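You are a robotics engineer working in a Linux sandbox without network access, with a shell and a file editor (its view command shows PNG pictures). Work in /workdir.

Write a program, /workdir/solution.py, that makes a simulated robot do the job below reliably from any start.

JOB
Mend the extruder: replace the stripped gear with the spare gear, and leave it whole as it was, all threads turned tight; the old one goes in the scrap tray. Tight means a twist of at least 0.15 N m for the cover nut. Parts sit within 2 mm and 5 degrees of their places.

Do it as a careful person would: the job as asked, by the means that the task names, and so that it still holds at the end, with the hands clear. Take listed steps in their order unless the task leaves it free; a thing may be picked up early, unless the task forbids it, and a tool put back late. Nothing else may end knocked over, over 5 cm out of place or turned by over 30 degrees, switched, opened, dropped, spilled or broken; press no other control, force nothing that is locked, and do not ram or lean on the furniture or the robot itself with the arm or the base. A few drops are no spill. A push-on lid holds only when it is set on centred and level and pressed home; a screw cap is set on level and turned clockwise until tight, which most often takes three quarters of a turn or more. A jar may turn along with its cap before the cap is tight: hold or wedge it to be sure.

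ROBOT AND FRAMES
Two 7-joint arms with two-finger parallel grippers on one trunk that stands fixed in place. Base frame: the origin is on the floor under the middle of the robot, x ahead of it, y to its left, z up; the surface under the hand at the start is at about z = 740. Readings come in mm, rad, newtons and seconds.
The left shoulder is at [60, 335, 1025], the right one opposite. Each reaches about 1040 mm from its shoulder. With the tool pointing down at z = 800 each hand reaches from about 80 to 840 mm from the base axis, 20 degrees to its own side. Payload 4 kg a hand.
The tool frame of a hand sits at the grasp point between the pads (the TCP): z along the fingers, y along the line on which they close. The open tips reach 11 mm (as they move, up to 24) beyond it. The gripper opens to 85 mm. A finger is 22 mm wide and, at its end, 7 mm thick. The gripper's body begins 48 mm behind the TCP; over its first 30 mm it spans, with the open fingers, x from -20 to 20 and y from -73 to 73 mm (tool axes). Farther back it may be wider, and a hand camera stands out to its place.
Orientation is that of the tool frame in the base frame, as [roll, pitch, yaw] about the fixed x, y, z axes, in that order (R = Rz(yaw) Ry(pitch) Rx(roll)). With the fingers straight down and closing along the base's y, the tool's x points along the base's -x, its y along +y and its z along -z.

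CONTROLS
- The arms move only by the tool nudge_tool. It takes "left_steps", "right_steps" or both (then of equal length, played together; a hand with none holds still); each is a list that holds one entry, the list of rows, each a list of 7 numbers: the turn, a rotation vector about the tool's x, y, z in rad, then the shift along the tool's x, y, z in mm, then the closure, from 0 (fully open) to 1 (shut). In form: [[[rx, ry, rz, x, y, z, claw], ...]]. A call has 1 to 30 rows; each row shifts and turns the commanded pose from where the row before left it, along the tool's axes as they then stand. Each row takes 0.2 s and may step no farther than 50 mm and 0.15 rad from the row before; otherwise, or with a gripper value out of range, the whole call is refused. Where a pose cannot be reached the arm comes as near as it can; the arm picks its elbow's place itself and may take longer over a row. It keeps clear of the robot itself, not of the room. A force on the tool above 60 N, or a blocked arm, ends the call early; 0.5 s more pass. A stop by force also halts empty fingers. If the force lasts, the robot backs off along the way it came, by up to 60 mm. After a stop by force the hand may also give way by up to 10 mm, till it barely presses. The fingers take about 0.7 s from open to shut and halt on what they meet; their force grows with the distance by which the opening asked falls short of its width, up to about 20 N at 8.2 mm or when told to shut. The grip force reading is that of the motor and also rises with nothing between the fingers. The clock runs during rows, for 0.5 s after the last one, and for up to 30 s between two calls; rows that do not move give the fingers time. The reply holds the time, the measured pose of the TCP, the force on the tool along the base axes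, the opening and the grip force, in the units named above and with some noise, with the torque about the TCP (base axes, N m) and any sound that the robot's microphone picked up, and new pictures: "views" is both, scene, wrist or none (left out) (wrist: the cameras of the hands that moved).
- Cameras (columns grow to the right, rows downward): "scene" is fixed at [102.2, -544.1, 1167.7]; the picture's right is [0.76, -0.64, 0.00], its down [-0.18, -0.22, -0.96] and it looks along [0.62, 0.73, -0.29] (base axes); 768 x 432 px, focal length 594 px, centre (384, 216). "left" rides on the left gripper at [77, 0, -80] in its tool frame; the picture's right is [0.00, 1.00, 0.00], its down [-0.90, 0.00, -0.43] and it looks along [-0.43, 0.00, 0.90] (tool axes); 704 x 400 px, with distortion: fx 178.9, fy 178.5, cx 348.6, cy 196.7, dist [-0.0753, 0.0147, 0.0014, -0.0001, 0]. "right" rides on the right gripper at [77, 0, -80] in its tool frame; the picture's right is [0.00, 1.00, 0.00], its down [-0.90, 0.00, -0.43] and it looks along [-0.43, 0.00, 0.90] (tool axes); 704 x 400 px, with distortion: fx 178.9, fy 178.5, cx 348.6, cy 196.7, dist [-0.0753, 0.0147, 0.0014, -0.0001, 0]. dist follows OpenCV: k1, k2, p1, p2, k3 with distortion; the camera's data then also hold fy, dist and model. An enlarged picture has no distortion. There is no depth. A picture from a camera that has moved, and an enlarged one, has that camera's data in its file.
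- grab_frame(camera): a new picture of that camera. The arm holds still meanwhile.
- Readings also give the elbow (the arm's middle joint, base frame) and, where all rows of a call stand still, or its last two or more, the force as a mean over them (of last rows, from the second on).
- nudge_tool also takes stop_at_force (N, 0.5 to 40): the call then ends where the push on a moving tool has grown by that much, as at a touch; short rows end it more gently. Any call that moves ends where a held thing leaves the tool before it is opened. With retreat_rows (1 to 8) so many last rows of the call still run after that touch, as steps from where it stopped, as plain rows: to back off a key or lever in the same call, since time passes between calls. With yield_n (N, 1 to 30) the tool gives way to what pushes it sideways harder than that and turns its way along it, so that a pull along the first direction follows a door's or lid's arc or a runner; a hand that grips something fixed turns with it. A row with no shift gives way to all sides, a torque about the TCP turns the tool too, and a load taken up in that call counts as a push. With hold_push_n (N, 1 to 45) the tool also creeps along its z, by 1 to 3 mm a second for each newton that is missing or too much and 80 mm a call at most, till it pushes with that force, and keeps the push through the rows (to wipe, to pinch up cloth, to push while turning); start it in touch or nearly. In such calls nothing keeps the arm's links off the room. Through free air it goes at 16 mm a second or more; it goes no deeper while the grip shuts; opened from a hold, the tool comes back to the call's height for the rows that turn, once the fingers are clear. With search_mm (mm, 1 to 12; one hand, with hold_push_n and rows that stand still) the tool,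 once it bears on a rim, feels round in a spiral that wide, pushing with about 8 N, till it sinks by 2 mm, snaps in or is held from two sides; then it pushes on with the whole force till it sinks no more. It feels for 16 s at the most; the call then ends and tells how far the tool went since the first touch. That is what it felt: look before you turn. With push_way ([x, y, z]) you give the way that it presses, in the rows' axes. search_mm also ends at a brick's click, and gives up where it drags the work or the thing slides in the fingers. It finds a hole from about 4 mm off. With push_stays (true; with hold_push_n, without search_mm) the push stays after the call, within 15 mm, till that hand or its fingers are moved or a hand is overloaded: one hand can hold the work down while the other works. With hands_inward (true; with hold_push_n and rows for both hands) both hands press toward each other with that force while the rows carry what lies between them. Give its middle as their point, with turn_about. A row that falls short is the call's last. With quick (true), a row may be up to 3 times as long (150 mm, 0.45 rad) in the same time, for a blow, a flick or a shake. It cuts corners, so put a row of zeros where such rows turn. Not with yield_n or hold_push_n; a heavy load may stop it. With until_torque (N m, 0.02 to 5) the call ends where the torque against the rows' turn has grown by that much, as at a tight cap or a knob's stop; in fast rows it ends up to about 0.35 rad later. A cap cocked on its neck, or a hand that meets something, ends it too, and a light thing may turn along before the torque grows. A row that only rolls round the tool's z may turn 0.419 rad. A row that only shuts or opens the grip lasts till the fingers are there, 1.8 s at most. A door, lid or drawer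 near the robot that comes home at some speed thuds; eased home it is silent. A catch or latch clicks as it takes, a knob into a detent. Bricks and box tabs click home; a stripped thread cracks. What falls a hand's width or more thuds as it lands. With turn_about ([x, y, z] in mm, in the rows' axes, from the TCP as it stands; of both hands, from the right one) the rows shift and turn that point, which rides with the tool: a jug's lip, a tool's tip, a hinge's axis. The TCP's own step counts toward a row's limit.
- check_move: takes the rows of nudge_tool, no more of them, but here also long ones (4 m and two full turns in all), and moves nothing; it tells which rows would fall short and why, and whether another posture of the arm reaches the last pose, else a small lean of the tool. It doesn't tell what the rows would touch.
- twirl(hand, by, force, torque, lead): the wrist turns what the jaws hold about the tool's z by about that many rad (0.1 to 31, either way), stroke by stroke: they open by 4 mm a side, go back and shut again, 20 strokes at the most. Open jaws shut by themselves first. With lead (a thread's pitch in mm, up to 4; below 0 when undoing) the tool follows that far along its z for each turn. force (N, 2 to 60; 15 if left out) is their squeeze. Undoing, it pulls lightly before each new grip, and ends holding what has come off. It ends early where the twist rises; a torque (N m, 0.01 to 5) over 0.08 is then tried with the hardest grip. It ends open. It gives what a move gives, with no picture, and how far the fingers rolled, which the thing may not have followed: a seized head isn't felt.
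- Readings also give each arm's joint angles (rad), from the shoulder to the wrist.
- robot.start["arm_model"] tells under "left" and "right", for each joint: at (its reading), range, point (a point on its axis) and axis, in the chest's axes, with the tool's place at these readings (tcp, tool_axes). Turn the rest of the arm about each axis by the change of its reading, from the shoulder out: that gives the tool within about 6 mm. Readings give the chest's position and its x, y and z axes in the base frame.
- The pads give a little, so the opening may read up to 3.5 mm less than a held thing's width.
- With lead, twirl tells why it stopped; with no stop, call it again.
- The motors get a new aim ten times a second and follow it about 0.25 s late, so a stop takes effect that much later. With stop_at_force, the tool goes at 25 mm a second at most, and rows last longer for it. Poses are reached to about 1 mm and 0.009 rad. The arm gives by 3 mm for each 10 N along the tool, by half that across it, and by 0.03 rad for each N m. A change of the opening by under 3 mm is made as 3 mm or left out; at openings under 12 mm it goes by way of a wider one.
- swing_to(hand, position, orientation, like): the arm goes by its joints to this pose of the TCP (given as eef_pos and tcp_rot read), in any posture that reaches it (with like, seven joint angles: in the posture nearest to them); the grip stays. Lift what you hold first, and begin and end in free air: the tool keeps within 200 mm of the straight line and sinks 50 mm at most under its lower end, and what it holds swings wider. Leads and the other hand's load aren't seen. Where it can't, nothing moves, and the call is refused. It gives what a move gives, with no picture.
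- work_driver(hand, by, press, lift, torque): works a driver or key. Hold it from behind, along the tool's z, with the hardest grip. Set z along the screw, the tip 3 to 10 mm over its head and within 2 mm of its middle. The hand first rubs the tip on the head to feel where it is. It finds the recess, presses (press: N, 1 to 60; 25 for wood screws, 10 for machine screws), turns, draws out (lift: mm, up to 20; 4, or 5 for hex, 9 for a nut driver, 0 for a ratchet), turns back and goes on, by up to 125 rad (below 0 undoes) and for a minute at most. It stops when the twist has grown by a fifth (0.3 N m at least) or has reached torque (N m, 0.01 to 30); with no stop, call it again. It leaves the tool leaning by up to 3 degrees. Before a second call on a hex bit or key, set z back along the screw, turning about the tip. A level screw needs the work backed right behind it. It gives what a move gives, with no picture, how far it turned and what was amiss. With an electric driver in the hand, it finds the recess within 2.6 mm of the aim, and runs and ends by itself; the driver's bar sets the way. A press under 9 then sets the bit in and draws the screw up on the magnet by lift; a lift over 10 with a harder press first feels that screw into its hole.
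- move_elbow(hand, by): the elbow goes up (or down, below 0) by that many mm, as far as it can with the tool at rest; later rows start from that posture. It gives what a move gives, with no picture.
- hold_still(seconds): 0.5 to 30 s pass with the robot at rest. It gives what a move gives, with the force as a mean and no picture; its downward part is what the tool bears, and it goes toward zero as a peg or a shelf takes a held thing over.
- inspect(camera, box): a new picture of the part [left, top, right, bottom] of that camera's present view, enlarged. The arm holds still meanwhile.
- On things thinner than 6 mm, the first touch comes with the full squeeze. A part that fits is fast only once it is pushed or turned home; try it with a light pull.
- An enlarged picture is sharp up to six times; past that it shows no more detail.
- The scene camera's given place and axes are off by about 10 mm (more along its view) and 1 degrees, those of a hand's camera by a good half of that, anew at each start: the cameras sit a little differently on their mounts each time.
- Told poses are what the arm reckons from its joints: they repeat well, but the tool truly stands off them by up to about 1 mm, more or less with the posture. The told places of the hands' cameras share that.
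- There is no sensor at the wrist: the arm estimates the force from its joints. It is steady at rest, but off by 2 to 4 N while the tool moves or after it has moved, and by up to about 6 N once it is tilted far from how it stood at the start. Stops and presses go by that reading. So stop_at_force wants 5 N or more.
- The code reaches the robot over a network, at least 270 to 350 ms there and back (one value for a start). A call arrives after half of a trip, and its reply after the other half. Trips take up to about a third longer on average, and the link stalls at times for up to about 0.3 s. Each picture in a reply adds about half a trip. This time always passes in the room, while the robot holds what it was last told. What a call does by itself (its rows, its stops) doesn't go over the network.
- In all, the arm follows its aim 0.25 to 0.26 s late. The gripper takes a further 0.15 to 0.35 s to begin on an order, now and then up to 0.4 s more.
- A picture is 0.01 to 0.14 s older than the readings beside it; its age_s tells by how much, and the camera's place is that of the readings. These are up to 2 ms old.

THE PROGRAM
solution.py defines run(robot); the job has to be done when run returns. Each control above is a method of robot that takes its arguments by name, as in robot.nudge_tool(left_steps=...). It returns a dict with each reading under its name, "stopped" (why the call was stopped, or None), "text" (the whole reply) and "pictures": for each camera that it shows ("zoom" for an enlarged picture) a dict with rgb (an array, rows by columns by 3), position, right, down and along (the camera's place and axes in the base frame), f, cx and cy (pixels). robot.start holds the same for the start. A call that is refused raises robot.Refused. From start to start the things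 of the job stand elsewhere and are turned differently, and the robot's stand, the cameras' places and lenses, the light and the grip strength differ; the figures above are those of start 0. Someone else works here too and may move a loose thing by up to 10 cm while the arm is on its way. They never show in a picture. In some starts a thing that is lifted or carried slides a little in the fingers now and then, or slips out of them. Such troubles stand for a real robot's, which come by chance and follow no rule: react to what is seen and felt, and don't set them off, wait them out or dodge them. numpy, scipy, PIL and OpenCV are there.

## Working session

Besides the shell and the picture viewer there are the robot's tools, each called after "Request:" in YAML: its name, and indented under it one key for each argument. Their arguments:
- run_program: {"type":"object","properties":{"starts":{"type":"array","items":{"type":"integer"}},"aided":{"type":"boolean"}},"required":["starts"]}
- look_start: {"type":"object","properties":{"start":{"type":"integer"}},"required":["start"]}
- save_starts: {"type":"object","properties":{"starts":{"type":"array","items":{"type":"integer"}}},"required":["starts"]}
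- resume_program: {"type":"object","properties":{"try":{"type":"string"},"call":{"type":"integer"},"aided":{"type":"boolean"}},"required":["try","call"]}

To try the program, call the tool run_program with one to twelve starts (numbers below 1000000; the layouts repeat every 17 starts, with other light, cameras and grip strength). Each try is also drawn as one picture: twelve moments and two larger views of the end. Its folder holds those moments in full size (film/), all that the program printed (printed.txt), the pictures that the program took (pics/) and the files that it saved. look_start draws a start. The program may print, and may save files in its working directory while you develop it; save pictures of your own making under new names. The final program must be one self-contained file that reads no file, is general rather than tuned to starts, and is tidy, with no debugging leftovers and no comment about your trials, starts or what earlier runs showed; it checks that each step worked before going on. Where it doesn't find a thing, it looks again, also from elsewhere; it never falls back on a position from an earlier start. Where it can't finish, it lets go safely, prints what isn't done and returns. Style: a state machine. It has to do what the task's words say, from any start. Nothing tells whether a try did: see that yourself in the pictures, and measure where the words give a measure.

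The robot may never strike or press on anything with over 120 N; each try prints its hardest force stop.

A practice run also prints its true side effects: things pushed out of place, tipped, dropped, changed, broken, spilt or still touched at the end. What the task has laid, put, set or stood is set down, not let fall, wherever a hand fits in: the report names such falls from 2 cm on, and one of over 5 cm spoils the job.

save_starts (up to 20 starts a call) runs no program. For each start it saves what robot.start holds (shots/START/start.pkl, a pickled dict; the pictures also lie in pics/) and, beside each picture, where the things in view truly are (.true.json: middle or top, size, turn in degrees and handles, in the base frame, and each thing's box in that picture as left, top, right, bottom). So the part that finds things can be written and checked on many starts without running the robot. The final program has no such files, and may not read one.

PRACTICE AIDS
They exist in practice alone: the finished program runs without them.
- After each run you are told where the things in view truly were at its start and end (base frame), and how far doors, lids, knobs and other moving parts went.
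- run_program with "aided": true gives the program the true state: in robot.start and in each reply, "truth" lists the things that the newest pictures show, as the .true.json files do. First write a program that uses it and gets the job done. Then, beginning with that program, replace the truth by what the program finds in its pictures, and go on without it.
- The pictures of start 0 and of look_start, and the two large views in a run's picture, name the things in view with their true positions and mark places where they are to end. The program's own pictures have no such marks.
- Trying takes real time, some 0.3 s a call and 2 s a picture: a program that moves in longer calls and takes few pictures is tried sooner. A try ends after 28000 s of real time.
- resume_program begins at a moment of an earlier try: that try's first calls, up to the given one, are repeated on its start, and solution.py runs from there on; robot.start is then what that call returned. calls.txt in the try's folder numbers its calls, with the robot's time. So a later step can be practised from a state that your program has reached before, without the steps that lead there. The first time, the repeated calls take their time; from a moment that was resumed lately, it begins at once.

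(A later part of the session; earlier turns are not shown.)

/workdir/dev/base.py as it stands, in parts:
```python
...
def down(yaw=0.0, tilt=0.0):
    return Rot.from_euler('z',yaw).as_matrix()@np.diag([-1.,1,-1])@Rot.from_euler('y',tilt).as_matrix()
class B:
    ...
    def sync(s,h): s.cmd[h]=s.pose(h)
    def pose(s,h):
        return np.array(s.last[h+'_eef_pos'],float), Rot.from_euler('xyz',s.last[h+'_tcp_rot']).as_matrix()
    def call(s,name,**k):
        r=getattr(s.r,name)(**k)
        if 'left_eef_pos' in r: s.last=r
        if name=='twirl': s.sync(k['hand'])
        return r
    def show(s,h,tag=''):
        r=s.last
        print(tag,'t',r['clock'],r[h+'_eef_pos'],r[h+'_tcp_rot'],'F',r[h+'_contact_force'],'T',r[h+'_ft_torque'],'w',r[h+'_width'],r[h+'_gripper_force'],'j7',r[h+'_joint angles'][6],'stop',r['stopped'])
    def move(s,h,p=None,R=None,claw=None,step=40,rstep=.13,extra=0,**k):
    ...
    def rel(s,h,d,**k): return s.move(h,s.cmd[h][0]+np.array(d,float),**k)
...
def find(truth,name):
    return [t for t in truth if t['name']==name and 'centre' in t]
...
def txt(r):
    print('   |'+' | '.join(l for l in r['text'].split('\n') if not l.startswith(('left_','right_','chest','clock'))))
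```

View /workdir/dev/m.png

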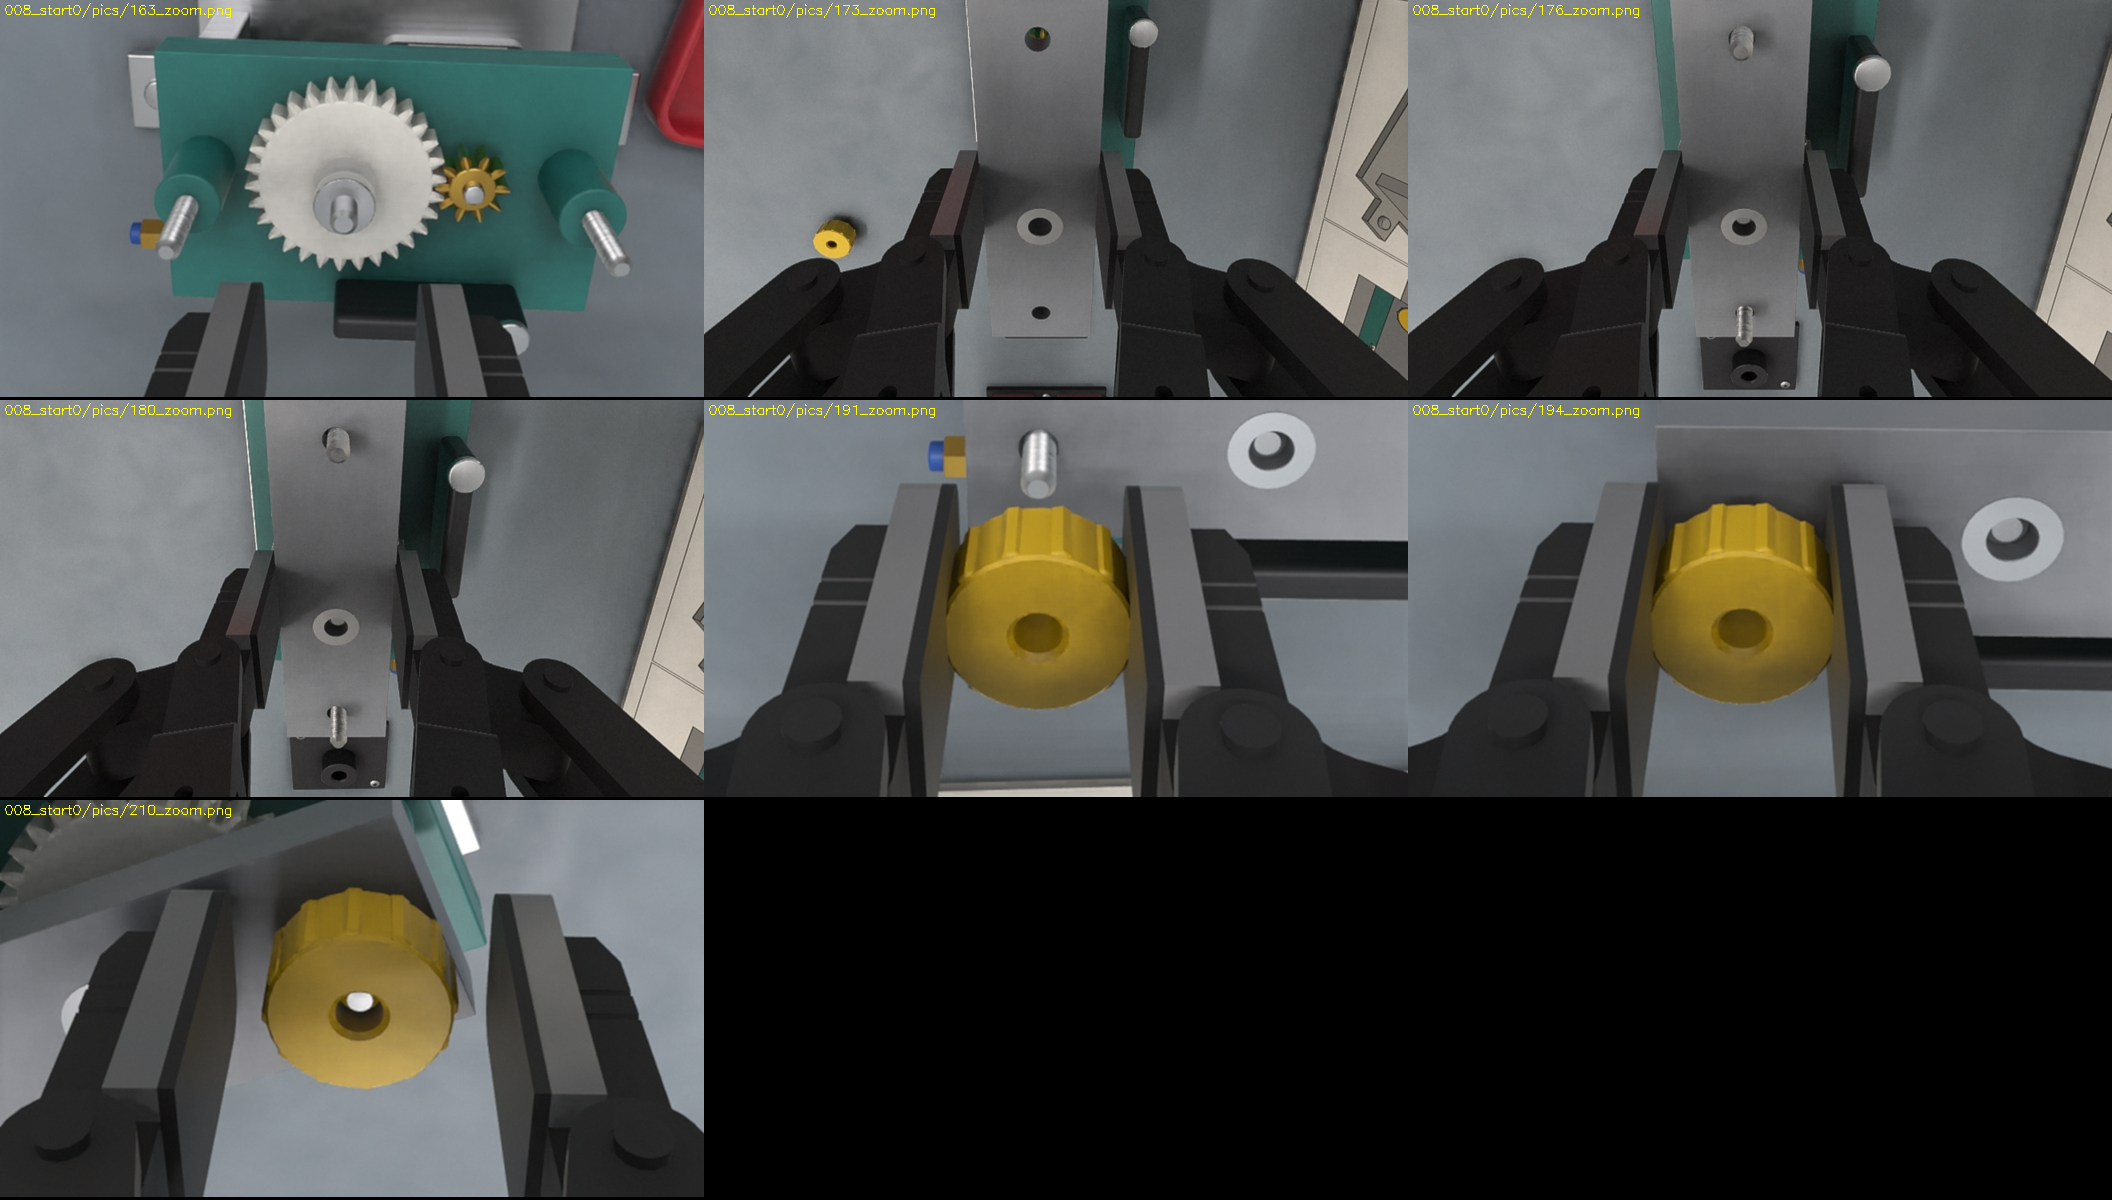

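```bash
cd /workdir; tail -12 runs/008_start0/calls.txt; cat dev/base.py > solution.py; cat >> solution.py <<'E'
def run(robot):
    b=B(robot)
    h='right'; b.claw[h]=.62
    b.rel(h,[0,0,2]); b.show(h)
    def still(tag):
        b.call('hold_still',seconds=.6); b.show(h,tag)
    def yaw():
        r=b.call('grab_frame',camera=h); print('   nut',[(t['centre'],t['yaw']) for t in find(r['truth'],'cover nut') if t['centre'][2]>800])
    still('free'); b.move(h,claw=1.); still('shut')
    for i in range(8):
        b.move(h,R=b.cmd[h][1]@Rot.from_euler('z',.02).as_matrix(),rstep=.01); still('turn')
    yaw()
    b.move(h,claw=.62); still('open')
    for tq in (.25,.3,.4,.55,.8,1.2):
        r=b.call('twirl',hand=h,by=3,lead=1.0,torque=tq); b.show(h,'twirl %.2f'%tq); txt(r); yaw()
E
```

```text
171 632.9 s nudge_tool
172 633.2 s grab_frame
173 698.6 s twirl
174 699.0 s grab_frame
175 770.5 s twirl
176 770.8 s grab_frame
177 832.5 s twirl
178 832.8 s grab_frame
179 876.4 s twirl
180 876.8 s grab_frame
181 877.3 s grab_frame
182 877.8 s inspect
```

Request:
resume_program:
  try: "008_start0"
  call: 179
  aided: true

```text
start 0: the program ran to its end; ended at 1070 s after 35 calls; force stops 0; side effects: none; picture: runs/009_start0/film.png
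truly, at the start (base frame, mm): spare gear middle [706.0, -97.0, 759.0], turned -147.0 degrees; extruder cover middle [631.0, 23.0, 825.0], turned -90.0 degrees; cover nut middle [631.0, 68.0, 837.0], turned -90.0 degrees; cover nut middle [631.0, -22.0, 837.0], turned -90.0 degrees; stripped gear middle [631.0, 13.0, 808.0], turned -84.0 degrees; scrap tray top [594.0, 160.0, 744.0], turned -10.0 degrees; yellow fuse middle [605.0, -274.0, 756.0], turned -90.0 degrees; blue motor driver middle [657.0, -274.0, 759.0], turned -90.0 degrees; wireless module middle [605.0, -364.0, 754.0], turned -90.0 degrees; gold motor driver middle [657.0, -319.0, 759.0], turned -90.0 degrees; scrap tray middle [594.0, 160.0, 749.0], turned 170.0 degrees; blue motor driver middle [657.0, -364.0, 759.0], turned -90.0 degrees
truly, at the end (base frame, mm): spare gear middle [631.0, 13.0, 808.0], turned -132.0 degrees; extruder cover middle [631.0, 23.0, 825.0], turned -90.0 degrees; cover nut middle [500.0, 99.0, 747.0], turned 78.0 degrees; cover nut middle [631.0, -22.0, 837.0], turned -135.0 degrees; stripped gear middle [594.0, 160.0, 763.0], turned -84.0 degrees; scrap tray top [594.0, 160.0, 744.0], turned -10.0 degrees; scrap tray middle [594.0, 160.0, 749.0], turned 170.0 degrees; extruder leaflet middle [888.0, -8.0, 873.0], turned -87.0 degrees; blue motor driver middle [657.0, -274.0, 759.0], turned -90.0 degrees; yellow fuse middle [605.0, -274.0, 756.0], turned -90.0 degrees; gold motor driver middle [657.0, -319.0, 759.0], turned -90.0 degrees
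-3.133, 0.011, -2.627] F [0.6, 0.1, -1.8] T [-0.04, 0.12, 0.14] w 22.1 19.8 j7 -2.885 stop None
turn t 904.8 [632.1, -21.3, 859.7] [-3.133, 0.01, -2.649] F [0.0, -0.5, -1.9] T [-0.11, 0.19, 0.06] w 22.1 19.4 j7 -2.906 stop None
turn t 907.5 [632.0, -21.3, 859.7] [-3.131, 0.012, -2.667] F [2.4, -1.6, -1.9] T [-0.06, 0.19, 0.12] w 22.1 20.2 j7 -2.923 stop None
turn t 910.4 [632.0, -21.4, 859.6] [-3.135, 0.009, -2.693] F [2.0, -1.8, -1.4] T [-0.1, 0.14, 0.17] w 22.1 20.1 j7 -2.946 stop None
turn t 913.1 [631.9, -21.5, 859.6] [-3.135, 0.01, -2.714] F [-0.4, -1.0, -1.2] T [-0.04, 0.07, 0.13] w 22.1 19.5 j7 -2.965 stop None
turn t 915.7 [632.0, -21.4, 859.6] [-3.133, 0.01, -2.73] F [0.0, -0.8, -1.0] T [0.05, 0.08, 0.13] w 22.1 19.4 j7 -2.981 stop None
turn t 918.6 [631.9, -21.4, 859.6] [-3.131, 0.012, -2.747] F [2.6, -1.5, -1.0] T [0.07, 0.12, 0.08] w 22.1 19.9 j7 -2.997 stop None
turn t 921.2 [631.9, -21.5, 859.6] [-3.131, 0.011, -2.768] F [1.8, -2.8, -1.2] T [0.16, 0.05, 0.1] w 21.8 19.9 j7 -3.018 stop None
   nut [([631.0, -22.0, 837.0], -129.0)]
open t 924.6 [632.0, -21.1, 859.5] [-3.133, 0.011, -2.768] F [-0.2, -1.2, -1.3] T [0.11, -0.04, 0.15] w 32.6 0.1 j7 -3.018 stop None
twirl 0.25 t 953.5 [631.7, -22.2, 859.8] [-3.128, -0.014, -0.539] F [0.4, -0.7, -2.4] T [0.08, 0.17, -0.04] w 32.6 0.0 j7 -0.981 stop None
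   |fingers rolled: 3.002 | strokes: 3
   nut [([631.0, -22.0, 837.0], -130.0)]
twirl 0.30 t 975.4 [631.5, -22.2, 859.7] [-3.121, 0.003, -1.442] F [0.0, -0.6, -1.5] T [0.12, 0.15, 0.09] w 33.3 0.1 j7 -1.798 stop None
   |fingers rolled: 3.002 | strokes: 3
   nut [([631.0, -22.0, 837.0], -132.0)]
twirl 0.40 t 995.2 [631.6, -21.7, 860.0] [-3.133, 0.019, -2.348] F [-0.4, -0.2, -1.9] T [0.03, -0.01, 0.15] w 33.3 0.0 j7 -2.621 stop None
   |fingers rolled: 3.002 | strokes: 2
   nut [([631.0, -22.0, 837.0], -133.0)]
twirl 0.55 t 1019.6 [631.1, -22.5, 860.0] [-3.131, 0.021, -2.21] F [0.2, 0.3, -1.6] T [-0.1, 0.23, 0.16] w 34.0 0.1 j7 -2.492 stop None
   |fingers rolled: 3.002 | strokes: 3
   nut [([631.0, -22.0, 837.0], -133.0)]
twirl 0.80 t 1044.8 [631.2, -21.8, 860.6] [-3.131, 0.016, -2.07] F [0.5, -0.1, -1.0] T [-0.04, 0.26, 0.1] w 33.7 0.1 j7 -2.37 stop None
   |fingers rolled: 3.002 | strokes: 3
   nut [([631.0, -22.0, 837.0], -134.0)]
twirl 1.20 t 1068.9 [631.1, -22.0, 861.0] [-3.131, 0.011, -1.929] F [-0.4, -0.9, -2.4] T [-0.03, 0.14, 0.17] w 32.6 0.1 j7 -2.244 stop None
   |fingers rolled: 3.002 | strokes: 3
   nut [([631.0, -22.0, 837.0], -135.0)]
```

```bash
cd /workdir; cut -c1-220 runs/009_start0/printed.txt | head -13; grep -h -o '"extruder leaflet[^}]*' shots/*/pics/*.true.json | sort -u | cut -c1-150
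```

```text
 t 894.7 [631.8, -21.0, 859.5] [-3.133, 0.008, -2.616] F [-0.1, -0.2, -1.8] T [0.02, 0.11, 0.02] w 33.7 0.1 j7 -2.876 stop None
free t 896.2 [631.9, -21.0, 859.6] [-3.133, 0.008, -2.616] F [-0.1, 0.0, -1.6] T [-0.02, 0.12, 0.02] w 33.7 0.0 j7 -2.876 stop None
shut t 899.1 [632.0, -21.3, 859.7] [-3.133, 0.008, -2.616] F [0.6, -1.4, -1.5] T [0.01, 0.16, -0.04] w 22.1 19.5 j7 -2.876 stop None
turn t 901.9 [632.1, -21.3, 859.7] [-3.133, 0.011, -2.627] F [0.6, 0.1, -1.8] T [-0.04, 0.12, 0.14] w 22.1 19.8 j7 -2.885 stop None
turn t 904.8 [632.1, -21.3, 859.7] [-3.133, 0.01, -2.649] F [0.0, -0.5, -1.9] T [-0.11, 0.19, 0.06] w 22.1 19.4 j7 -2.906 stop None
turn t 907.5 [632.0, -21.3, 859.7] [-3.131, 0.012, -2.667] F [2.4, -1.6, -1.9] T [-0.06, 0.19, 0.12] w 22.1 20.2 j7 -2.923 stop None
turn t 910.4 [632.0, -21.4, 859.6] [-3.135, 0.009, -2.693] F [2.0, -1.8, -1.4] T [-0.1, 0.14, 0.17] w 22.1 20.1 j7 -2.946 stop None
turn t 913.1 [631.9, -21.5, 859.6] [-3.135, 0.01, -2.714] F [-0.4, -1.0, -1.2] T [-0.04, 0.07, 0.13] w 22.1 19.5 j7 -2.965 stop None
turn t 915.7 [632.0, -21.4, 859.6] [-3.133, 0.01, -2.73] F [0.0, -0.8, -1.0] T [0.05, 0.08, 0.13] w 22.1 19.4 j7 -2.981 stop None
turn t 918.6 [631.9, -21.4, 859.6] [-3.131, 0.012, -2.747] F [2.6, -1.5, -1.0] T [0.07, 0.12, 0.08] w 22.1 19.9 j7 -2.997 stop None
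turn t 921.2 [631.9, -21.5, 859.6] [-3.131, 0.011, -2.768] F [1.8, -2.8, -1.2] T [0.16, 0.05, 0.1] w 21.8 19.9 j7 -3.018 stop None
   nut [([631.0, -22.0, 837.0], -129.0)]
open t 924.6 [632.0, -21.1, 859.5] [-3.133, 0.011, -2.768] F [-0.2, -1.2, -1.3] T [0.11, -0.04, 0.15] w 32.6 0.1 j7 -3.018 stop None
"extruder leaflet", "centre": [813.0, 52.0, 873.0], "size": [420.0, 193.0, 265.0], "yaw": -83.0, "tilt": 0, "foot_top_z": [740.0, 1005.0], "box": [253
"extruder leaflet", "centre": [813.0, 52.0, 873.0], "size": [420.0, 193.0, 265.0], "yaw": -83.0, "tilt": 0, "foot_top_z": [740.0, 1005.0], "box": [358
"extruder leaflet", "centre": [813.0, 52.0, 873.0], "size": [420.0, 193.0, 265.0], "yaw": -83.0, "tilt": 0, "foot_top_z": [740.0, 1005.0], "box": [418
"extruder leaflet", "centre": [815.0, 203.0, 873.0], "size": [420.0, 193.0, 265.0], "yaw": -94.0, "tilt": 0, "foot_top_z": [740.0, 1005.0], "box": [16
"extruder leaflet", "centre": [815.0, 203.0, 873.0], "size": [420.0, 193.0, 265.0], "yaw": -94.0, "tilt": 0, "foot_top_z": [740.0, 1005.0], "box": [36
"extruder leaflet", "centre": [815.0, 203.0, 873.0], "size": [420.0, 193.0, 265.0], "yaw": -94.0, "tilt": 0, "foot_top_z": [740.0, 1005.0], "box": [44
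```

```bash
cd /workdir; cat dev/base.py > solution.py; cat >> solution.py <<'E'
def run(robot):
    b=B(robot)
    h='right'; b.claw[h]=.62
    def yaw():
        r=b.call('grab_frame',camera=h); print('   nut',[(t['centre'],t['yaw']) for t in find(r['truth'],'cover nut') if t['centre'][2]>800])
    def roll(a,rs,**k):
        n=int(round(abs(a)/rs)); r=b.call('nudge_tool',right_steps=[[[0,0,a/n,0,0,0,b.claw[h]]]*n],**k); return r
    def T(): return b.last[h+'_ft_torque'][2]
    b.move(h); b.sync(h); yaw()
    b.move(h,[631.3,-21.7,855.5]); b.show(h)
    roll(-3,.3); b.move(h); b.show(h)
    for claw in (.62,1.,.62):
        b.claw[h]=claw; b.call('nudge_tool',right_steps=[[[0,0,0,0,0,0,claw]]]); b.show(h,'claw')
        L=[]
        for i in range(12):
            roll(.06,.02); L.append(T())
        print(claw,'T',L,'mean %.3f'%np.mean(L),'w',b.last[h+'_width']); yaw()
    for claw in (.62,1.):
        for tq in (.1,.15,.2,.25,.3,.4):
            b.claw[h]=.62; b.call('nudge_tool',right_steps=[[[0,0,0,0,0,0,.62]]]); 
            roll(-.7,.35); roll(.1,.05)
            b.claw[h]=claw; b.call('nudge_tool',right_steps=[[[0,0,0,0,0,0,claw]]]); j=b.last[h+'_tcp_rot'][2]; t0=T()
            r=roll(.6,.03,until_torque=tq); print('until',claw,tq,'turned %.3f'%(j-r[h+'_tcp_rot'][2]),'T',t0,T(),(r['stopped'] or '')[:60])
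        yaw()
E
```

```text
(no output)
```

Request:
resume_program:
  try: "008_start0"
  call: 179
  aided: true

```text
start 0: the program ran to its end; ended at 1081 s after 109 calls; force stops 0; side effects: ex cover is still touched; ex nut1 is still touched; picture: runs/010_start0/film.png
truly, at the start (base frame, mm): spare gear middle [706.0, -97.0, 759.0], turned -147.0 degrees; extruder cover middle [631.0, 23.0, 825.0], turned -90.0 degrees; cover nut middle [631.0, 68.0, 837.0], turned -90.0 degrees; cover nut middle [631.0, -22.0, 837.0], turned -90.0 degrees; stripped gear middle [631.0, 13.0, 808.0], turned -84.0 degrees; scrap tray top [594.0, 160.0, 744.0], turned -10.0 degrees; yellow fuse middle [605.0, -274.0, 756.0], turned -90.0 degrees; blue motor driver middle [657.0, -274.0, 759.0], turned -90.0 degrees; wireless module middle [605.0, -364.0, 754.0], turned -90.0 degrees; gold motor driver middle [657.0, -319.0, 759.0], turned -90.0 degrees; scrap tray middle [594.0, 160.0, 749.0], turned 170.0 degrees; blue motor driver middle [657.0, -364.0, 759.0], turned -90.0 degrees
truly, at the end (base frame, mm): spare gear middle [631.0, 13.0, 808.0], turned -132.0 degrees; extruder cover middle [631.0, 23.0, 825.0], turned -90.0 degrees; cover nut middle [500.0, 99.0, 747.0], turned 78.0 degrees; cover nut middle [631.0, -22.0, 837.0], turned -135.0 degrees; stripped gear middle [594.0, 160.0, 763.0], turned -84.0 degrees; scrap tray top [594.0, 160.0, 744.0], turned -10.0 degrees; scrap tray middle [594.0, 160.0, 749.0], turned 170.0 degrees; extruder leaflet middle [888.0, -8.0, 873.0], turned -87.0 degrees; blue motor driver middle [657.0, -274.0, 759.0], turned -90.0 degrees; yellow fuse middle [605.0, -274.0, 756.0], turned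 -90.0 degrees; gold motor driver middle [657.0, -319.0, 759.0], turned -90.0 degrees; red fuse middle [605.0, -319.0, 756.0], turned -90.0 degrees; blue motor driver middle [657.0, -364.0, 759.0], turned -90.0 degrees; wireless module middle [605.0, -364.0, 754.0], turned -90.0 degrees; blue motor driver middle [657.0, -409.0, 759.0], turned -90.0 degrees
   nut [([631.0, -22.0, 837.0], -129.0)]
 t 896.2 [631.2, -21.8, 855.2] [-3.134, 0.008, -2.616] F [0.3, -0.1, -0.6] T [-0.07, 0.2, 0.15] w 33.7 0.2 j7 -2.873 stop None
 t 900.8 [631.5, -21.7, 855.5] [3.14, -0.012, 0.389] F [-0.2, 0.3, -1.0] T [-0.11, 0.2, 0.08] w 33.7 0.0 j7 -0.457 stop None
claw t 901.9 [631.4, -21.7, 855.5] [3.14, -0.012, 0.389] F [-0.2, 0.3, -1.1] T [-0.11, 0.19, 0.09] w 33.7 0.1 j7 -0.457 stop None
0.62 T [0.03, 0.14, 0.14, -0.03, 0.04, 0.1, 0.09, 0.08, 0.03, 0.09, 0.04, 0.11] mean 0.072 w 33.7
   nut [([631.0, -22.0, 837.0], -129.0)]
claw t 921.4 [630.9, -21.8, 854.9] [-3.136, -0.012, -0.335] F [-0.8, -1.1, -1.0] T [-0.14, 0.07, 0.16] w 22.1 19.7 j7 -1.136 stop None
1.0 T [0.28, 0.19, 0.32, 0.31, 0.22, 0.28, 0.21, 0.14, 0.11, 0.28, 0.2, 0.23] mean 0.231 w 22.1
   nut [([631.0, -22.0, 837.0], -131.0)]
claw t 940.5 [631.1, -21.6, 855.4] [-3.133, -0.009, -1.053] F [0.0, -0.5, -1.1] T [-0.05, 0.15, 0.09] w 32.3 0.1 j7 -1.799 stop None
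0.62 T [-0.04, 0.11, 0.15, 0.05, 0.04, 0.01, 0.04, 0.06, 0.17, 0.13, -0.02, 0.04] mean 0.062 w 32.3
   nut [([631.0, -22.0, 837.0], -131.0)]
until 0.62 0.1 turned 0.155 T 0.05 0.08 stopped in row 7 (right hand): the torque grew by the amount
until 0.62 0.15 turned 0.599 T 0.08 0.19 
until 0.62 0.2 turned 0.597 T 0.06 -0.03 
until 0.62 0.25 turned 0.597 T 0.09 -0.06 
until 0.62 0.3 turned 0.607 T -0.04 0.1 
until 0.62 0.4 turned 0.597 T 0.08 0.09 
   nut [([631.0, -22.0, 837.0], -131.0)]
until 1.0 0.1 turned 0.237 T 0.09 0.03 stopped in row 10 (right hand): the torque grew by the amoun
until 1.0 0.15 turned 0.183 T 0.05 0.15 stopped in row 7 (right hand): the torque grew by the amount
until 1.0 0.2 turned 0.368 T 0.14 0.11 stopped in row 13 (right hand): the torque grew by the amoun
until 1.0 0.25 turned 0.596 T 0.23 0.29 
until 1.0 0.3 turned 0.598 T 0.15 0.22 
until 1.0 0.4 turned 0.595 T 0.17 0.16 
   nut [([631.0, -21.0, 837.0], -135.0)]
```

```bash
cd /workdir; cut -c1-200 runs/010_start0/printed.txt | head -13
```

```text
   nut [([631.0, -22.0, 837.0], -129.0)]
 t 896.2 [631.2, -21.8, 855.2] [-3.134, 0.008, -2.616] F [0.3, -0.1, -0.6] T [-0.07, 0.2, 0.15] w 33.7 0.2 j7 -2.873 stop None
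 t 900.8 [631.5, -21.7, 855.5] [3.14, -0.012, 0.389] F [-0.2, 0.3, -1.0] T [-0.11, 0.2, 0.08] w 33.7 0.0 j7 -0.457 stop None
claw t 901.9 [631.4, -21.7, 855.5] [3.14, -0.012, 0.389] F [-0.2, 0.3, -1.1] T [-0.11, 0.19, 0.09] w 33.7 0.1 j7 -0.457 stop None
0.62 T [0.03, 0.14, 0.14, -0.03, 0.04, 0.1, 0.09, 0.08, 0.03, 0.09, 0.04, 0.11] mean 0.072 w 33.7
   nut [([631.0, -22.0, 837.0], -129.0)]
claw t 921.4 [630.9, -21.8, 854.9] [-3.136, -0.012, -0.335] F [-0.8, -1.1, -1.0] T [-0.14, 0.07, 0.16] w 22.1 19.7 j7 -1.136 stop None
1.0 T [0.28, 0.19, 0.32, 0.31, 0.22, 0.28, 0.21, 0.14, 0.11, 0.28, 0.2, 0.23] mean 0.231 w 22.1
   nut [([631.0, -22.0, 837.0], -131.0)]
claw t 940.5 [631.1, -21.6, 855.4] [-3.133, -0.009, -1.053] F [0.0, -0.5, -1.1] T [-0.05, 0.15, 0.09] w 32.3 0.1 j7 -1.799 stop None
0.62 T [-0.04, 0.11, 0.15, 0.05, 0.04, 0.01, 0.04, 0.06, 0.17, 0.13, -0.02, 0.04] mean 0.062 w 32.3
   nut [([631.0, -22.0, 837.0], -131.0)]
until 0.62 0.1 turned 0.155 T 0.05 0.08 stopped in row 7 (right hand): the torque grew by the amount
```

```bash
cd /workdir; cat dev/base.py > solution.py; cat >> solution.py <<'E'
def run(robot):
    b=B(robot)
    h='right'; b.claw[h]=.62
    def yaw():
        r=b.call('grab_frame',camera=h); return [t['yaw'] for t in find(r['truth'],'cover nut') if t['centre'][2]>800]
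    def roll(a,rs,**k):
        n=int(round(abs(a)/rs)); r=b.call('nudge_tool',right_steps=[[[0,0,a/n,0,0,0,b.claw[h]]]*n],**k); return r
    def claw(c):
        b.claw[h]=c; b.call('nudge_tool',right_steps=[[[0,0,0,0,0,0,c]]])
    def T(): return b.last[h+'_ft_torque'][2]
    b.move(h); b.sync(h)
    b.move(h,[631.3,-21.7,855.5])
    roll(-3,.3); claw(1.)
    L=[]
    for i in range(11):
        b.call('nudge_tool',right_steps=[[[0,0,0,0,0,-1.5,1.]]]); L.append((b.last[h+'_eef_pos'][2],b.last[h+'_contact_force'][2]))
    print('pull',L)
    claw(.62); b.move(h); b.sync(h); b.move(h,[631.3,-21.7,856]); b.show(h)
    for rs in (.05,.15,.3,.41):
        for k in range(2):
            claw(1.); roll(1.5,rs); t=T(); claw(.62); t2=T(); roll(-1.5,.3); print('speed',rs,'T',t,t2,'yaw',yaw())
    claw(1.)
    L=[]
    for i in range(8):
        roll(-.1,.05); L.append((round(b.last[h+'_tcp_rot'][2]*57.3),T(),yaw()))
    print('loosen',L)
    L=[]
    for i in range(12):
        roll(.1,.05); L.append((round(b.last[h+'_tcp_rot'][2]*57.3),T(),yaw()))
    print('tighten',L)
E
```

```text
(no output)
```

Request:
resume_program:
  try: "008_start0"
  call: 179
  aided: true

```text
start 0: the program ran to its end; ended at 1028 s after 99 calls; force stops 0; side effects: none; picture: runs/011_start0/film.png
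truly, at the start (base frame, mm): spare gear middle [706.0, -97.0, 759.0], turned -147.0 degrees; extruder cover middle [631.0, 23.0, 825.0], turned -90.0 degrees; cover nut middle [631.0, 68.0, 837.0], turned -90.0 degrees; cover nut middle [631.0, -22.0, 837.0], turned -90.0 degrees; stripped gear middle [631.0, 13.0, 808.0], turned -84.0 degrees; scrap tray top [594.0, 160.0, 744.0], turned -10.0 degrees; yellow fuse middle [605.0, -274.0, 756.0], turned -90.0 degrees; blue motor driver middle [657.0, -274.0, 759.0], turned -90.0 degrees; wireless module middle [605.0, -364.0, 754.0], turned -90.0 degrees; gold motor driver middle [657.0, -319.0, 759.0], turned -90.0 degrees; scrap tray middle [594.0, 160.0, 749.0], turned 170.0 degrees; blue motor driver middle [657.0, -364.0, 759.0], turned -90.0 degrees
truly, at the end (base frame, mm): spare gear middle [631.0, 13.0, 808.0], turned -132.0 degrees; extruder cover middle [631.0, 23.0, 825.0], turned -90.0 degrees; cover nut middle [500.0, 99.0, 747.0], turned 78.0 degrees; cover nut middle [631.0, -22.0, 837.0], turned -129.0 degrees; stripped gear middle [594.0, 160.0, 763.0], turned -84.0 degrees; scrap tray top [594.0, 160.0, 744.0], turned -10.0 degrees; scrap tray middle [594.0, 160.0, 749.0], turned 170.0 degrees; extruder leaflet middle [888.0, -8.0, 873.0], turned -87.0 degrees; blue motor driver middle [657.0, -274.0, 759.0], turned -90.0 degrees; yellow fuse middle [605.0, -274.0, 756.0], turned -90.0 degrees; gold motor driver middle [657.0, -319.0, 759.0], turned -90.0 degrees; red fuse middle [605.0, -319.0, 756.0], turned -90.0 degrees; blue motor driver middle [657.0, -364.0, 759.0], turned -90.0 degrees; wireless module middle [605.0, -364.0, 754.0], turned -90.0 degrees; blue motor driver middle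 [657.0, -409.0, 759.0], turned -90.0 degrees
pull [(855.0, -1.6), (855.0, -5.8), (855.0, -9.7), (855.0, -11.9), (855.0, -14.2), (855.1, -16.7), (855.1, -17.1), (855.1, -17.3), (855.2, -16.8), (855.2, -17.7), (855.3, -17.0)]
 t 916.5 [630.4, -21.5, 872.6] [3.135, -0.014, 0.387] F [-0.4, 0.1, -2.3] T [0.03, 0.18, 0.05] w 32.6 0.1 j7 -0.45 stop None
speed 0.05 T 0.07 0.07 yaw [-129.0]
speed 0.05 T 0.01 0.01 yaw [-129.0]
speed 0.15 T -0.04 0.08 yaw [-129.0]
speed 0.15 T 0.03 0.03 yaw [-129.0]
speed 0.3 T 0.1 0.04 yaw [-129.0]
speed 0.3 T 0.1 0.04 yaw [-129.0]
speed 0.41 T 0.15 0.14 yaw [-129.0]
speed 0.41 T 0.14 0.19 yaw [-129.0]
loosen [(28, 0.09, [-129.0]), (34, -0.01, [-129.0]), (40, 0.13, [-129.0]), (46, 0.14, [-129.0]), (51, 0.13, [-129.0]), (57, 0.16, [-129.0]), (63, 0.03, [-129.0]), (68, 0.06, [-129.0])]
tighten [(63, 0.1, [-129.0]), (57, 0.11, [-129.0]), (51, 0.1, [-129.0]), (45, 0.27, [-129.0]), (40, -0.01, [-129.0]), (34, 0.07, [-129.0]), (28, 0.09, [-129.0]), (23, 0.04, [-129.0]), (17, 0.1, [-129.0]), (11, 0.03, [-129.0]), (5, 0.02, [-129.0]), (0, 0.18, [-129.0])]
```

```bash
cd /workdir; cat dev/base.py > solution.py; cat >> solution.py <<'E'
def run(robot):
    b=B(robot)
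    h='right'; b.claw[h]=.62
    def yaw():
        r=b.call('grab_frame',camera=h); return [t['yaw'] for t in find(r['truth'],'cover nut') if t['centre'][2]>800]
    def roll(a,rs,**k):
        n=int(round(abs(a)/rs)); r=b.call('nudge_tool',right_steps=[[[0,0,a/n,0,0,0,b.claw[h]]]*n],**k); return r
    def claw(c):
        b.claw[h]=c; b.call('nudge_tool',right_steps=[[[0,0,0,0,0,0,c]]])
    def T(): return b.last[h+'_ft_torque'][2]
    def z(): return b.last[h+'_eef_pos'][2]
    b.move(h); b.sync(h)
    b.move(h,[631.3,-21.7,855.8])
    roll(-3,.3)
    for rs in (.05,.15,.3,.41):
        for k in range(2):
            claw(1.); roll(1.5,rs); t=T(); claw(.62); t2=T(); roll(-1.5,.3); print('speed',rs,'T',t,t2,'yaw',yaw(),z())
    claw(1.)
    L=[]
    for i in range(7):
        roll(-.1,.05); L.append((round(b.last[h+'_tcp_rot'][2]*57.3),T(),yaw()))
    print('loosen',L)
    L=[]
    for i in range(12):
        roll(.1,.05); L.append((round(b.last[h+'_tcp_rot'][2]*57.3),T(),yaw()))
    print('tighten',L)
    claw(.62); claw(1.)
    for i in range(4):
        r=b.call('nudge_tool',right_steps=[[[0,0,0,0,0,-2,1.]]*3]); print('pull',z(),r[h+'_contact_force'],r[h+'_width'],r['stopped']); txt(r)
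    claw(.62); print(z()); claw(.62); print(z()); b.call('nudge_tool',right_steps=[[[0,0,0,0,0,-.1,.62]]]); print(z())
E
```

```text
(no output)
```

Request:
resume_program:
  try: "008_start0"
  call: 179
  aided: true

```text
start 0: the program ran to its end; ended at 1026 s after 91 calls; force stops 0; side effects: none; picture: runs/012_start0/film.png
truly, at the start (base frame, mm): spare gear middle [706.0, -97.0, 759.0], turned -147.0 degrees; extruder cover middle [631.0, 23.0, 825.0], turned -90.0 degrees; cover nut middle [631.0, 68.0, 837.0], turned -90.0 degrees; cover nut middle [631.0, -22.0, 837.0], turned -90.0 degrees; stripped gear middle [631.0, 13.0, 808.0], turned -84.0 degrees; scrap tray top [594.0, 160.0, 744.0], turned -10.0 degrees; yellow fuse middle [605.0, -274.0, 756.0], turned -90.0 degrees; blue motor driver middle [657.0, -274.0, 759.0], turned -90.0 degrees; wireless module middle [605.0, -364.0, 754.0], turned -90.0 degrees; gold motor driver middle [657.0, -319.0, 759.0], turned -90.0 degrees; scrap tray middle [594.0, 160.0, 749.0], turned 170.0 degrees; blue motor driver middle [657.0, -364.0, 759.0], turned -90.0 degrees
truly, at the end (base frame, mm): spare gear middle [631.0, 13.0, 808.0], turned -132.0 degrees; extruder cover middle [631.0, 23.0, 825.0], turned -90.0 degrees; cover nut middle [500.0, 99.0, 747.0], turned 78.0 degrees; cover nut middle [631.0, -22.0, 837.0], turned -138.0 degrees; stripped gear middle [594.0, 160.0, 763.0], turned -84.0 degrees; scrap tray top [594.0, 160.0, 744.0], turned -10.0 degrees; scrap tray middle [594.0, 160.0, 749.0], turned 170.0 degrees; extruder leaflet middle [888.0, -8.0, 873.0], turned -87.0 degrees; blue motor driver middle [657.0, -274.0, 759.0], turned -90.0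 degrees; yellow fuse middle [605.0, -274.0, 756.0], turned -90.0 degrees; gold motor driver middle [657.0, -319.0, 759.0], turned -90.0 degrees; red fuse middle [605.0, -319.0, 756.0], turned -90.0 degrees; blue motor driver middle [657.0, -364.0, 759.0], turned -90.0 degrees; wireless module middle [605.0, -364.0, 754.0], turned -90.0 degrees; blue motor driver middle [657.0, -409.0, 759.0], turned -90.0 degrees
speed 0.05 T 0.05 0.04 yaw [-130.0] 855.0
speed 0.05 T 0.26 0.06 yaw [-131.0] 855.4
speed 0.15 T 0.2 0.05 yaw [-132.0] 854.7
speed 0.15 T 0.07 0.08 yaw [-132.0] 855.3
speed 0.3 T 0.16 0.07 yaw [-135.0] 854.4
speed 0.3 T 0.09 0.01 yaw [-138.0] 855.0
speed 0.41 T 0.15 0.04 yaw [-138.0] 855.5
speed 0.41 T 0.06 0.11 yaw [-138.0] 854.4
loosen [(28, -0.16, [-138.0]), (34, 0.12, [-138.0]), (40, 0.01, [-138.0]), (45, 0.0, [-137.0]), (51, 0.08, [-137.0]), (57, 0.1, [-137.0]), (63, -0.04, [-137.0])]
tighten [(57, 0.26, [-137.0]), (52, 0.21, [-137.0]), (46, 0.26, [-137.0]), (40, 0.25, [-137.0]), (34, 0.03, [-137.0]), (29, 0.2, [-137.0]), (23, 0.25, [-137.0]), (17, 0.15, [-138.0]), (11, 0.09, [-138.0]), (6, 0.13, [-138.0]), (0, 0.22, [-138.0]), (-6, 0.23, [-138.0])]
pull 855.0 [2.4, 1.7, -11.1] 22.1 None
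   |right joints allow a turn about the tool's z of: [2.618, -4.189]
pull 855.0 [4.9, 3.7, -19.3] 22.1 None
   |right joints allow a turn about the tool's z of: [2.269, -4.189]
pull 855.0 [8.7, 5.1, -20.4] 22.1 None
   |right joints allow a turn about the tool's z of: [2.269, -4.189]
pull 855.1 [12.9, 6.1, -21.4] 22.1 None
   |right joints allow a turn about the tool's z of: [2.269, -4.189]
855.6
855.3
877.9
```

```bash
cd /workdir; cat dev/base.py > solution.py; cat >> solution.py <<'E'
def run(robot):
    b=B(robot); T=robot.start['truth']; D=[]
    c=np.array(find(T,'extruder cover')[0]['centre']); sp=np.array(find(T,'spare gear')[0]['centre'])
    def shot(h,tag,box):
        r=b.call('inspect',camera=h,box=[int(v) for v in box]) if box is not None else b.call('grab_frame',camera=h)
        z=dict(r['pictures']['zoom' if box is not None else h])
        z['rgb']=cv2.imencode('.png',z['rgb'])[1]
        D.append(dict(hand=h,tag=tag,pic=z,box=box,keys=list(r),pose=b.pose(h),width=b.last[h+'_width'],joints=b.last[h+'_joint angles'],truth=r.get('truth')))
    def at(h,P,half):
        pic=robot.start['pictures'][h]; p,R=b.pose(h)
        q=R.T@(P-p)-[77,0,-80]; cc=np.array([q[1],q@[-.903,0,-.43],q@[-.43,0,.903]])
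        uv=cv2.projectPoints(cc[None],np.zeros(3),np.zeros(3),np.array([[pic['f'],0,pic['cx']],[0,pic['fy'],pic['cy']],[0,0,1]]),np.array(pic['dist']))[0].ravel()
        return [uv[0]-half,max(0,uv[1]-half*.565),uv[0]+half,uv[1]+half*.565]
    for h,s in (('left',1),('right',-1)):
        b.move(h,[400,s*280,1020],down(s*.3,.3)); b.show(h)
    near='left' if c[1]>0 else 'right'
    for h,s in (('left',1),('right',-1)):
        shot(h,'open',[230,190,470,326])
        b.move(h,claw=.7); shot(h,'narrow',[280,195,420,274])
        b.move(h,claw=1.); print('shut',b.last[h+'_width'],b.last[h+'_gripper_force'])
        b.move(h,[480,s*110,1020],down(s*.15),claw=0); b.show(h)
        shot(h,'overA',None)
        if h==near:
            shot(h,'overAz',[176,100,528,299])
            for k,(d,psi,tilt) in enumerate([((0,0,75),0,0),((0,0,75),1.,0),((0,0,75),2.,0),((0,0,75),3.1,0),((-30,0,60),1.5,0),((-70,0,50),0,-.5)]):
                if k==3: b.move(h,c+d,down(s*2.5))
                b.move(h,c+d,down(s*psi,tilt)); b.show(h,'view')
                shot(h,'view%d'%k,at(h,c+[0,0,5],100))
            b.move(h,c+[-70,0,100],down(s*.2,-.2))
            b.move(h,[sp[0]-20,sp[1],900],down(s*.2,-.25)); b.show(h,'spare')
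            shot(h,'spare',at(h,sp,80))
        b.move(h,[400,s*280,1020],down(s*.3))
    pickle.dump((robot.start,D),open('data.pkl','wb'))
    print(D[0]['keys'])
E
```

```text
(no output)
```

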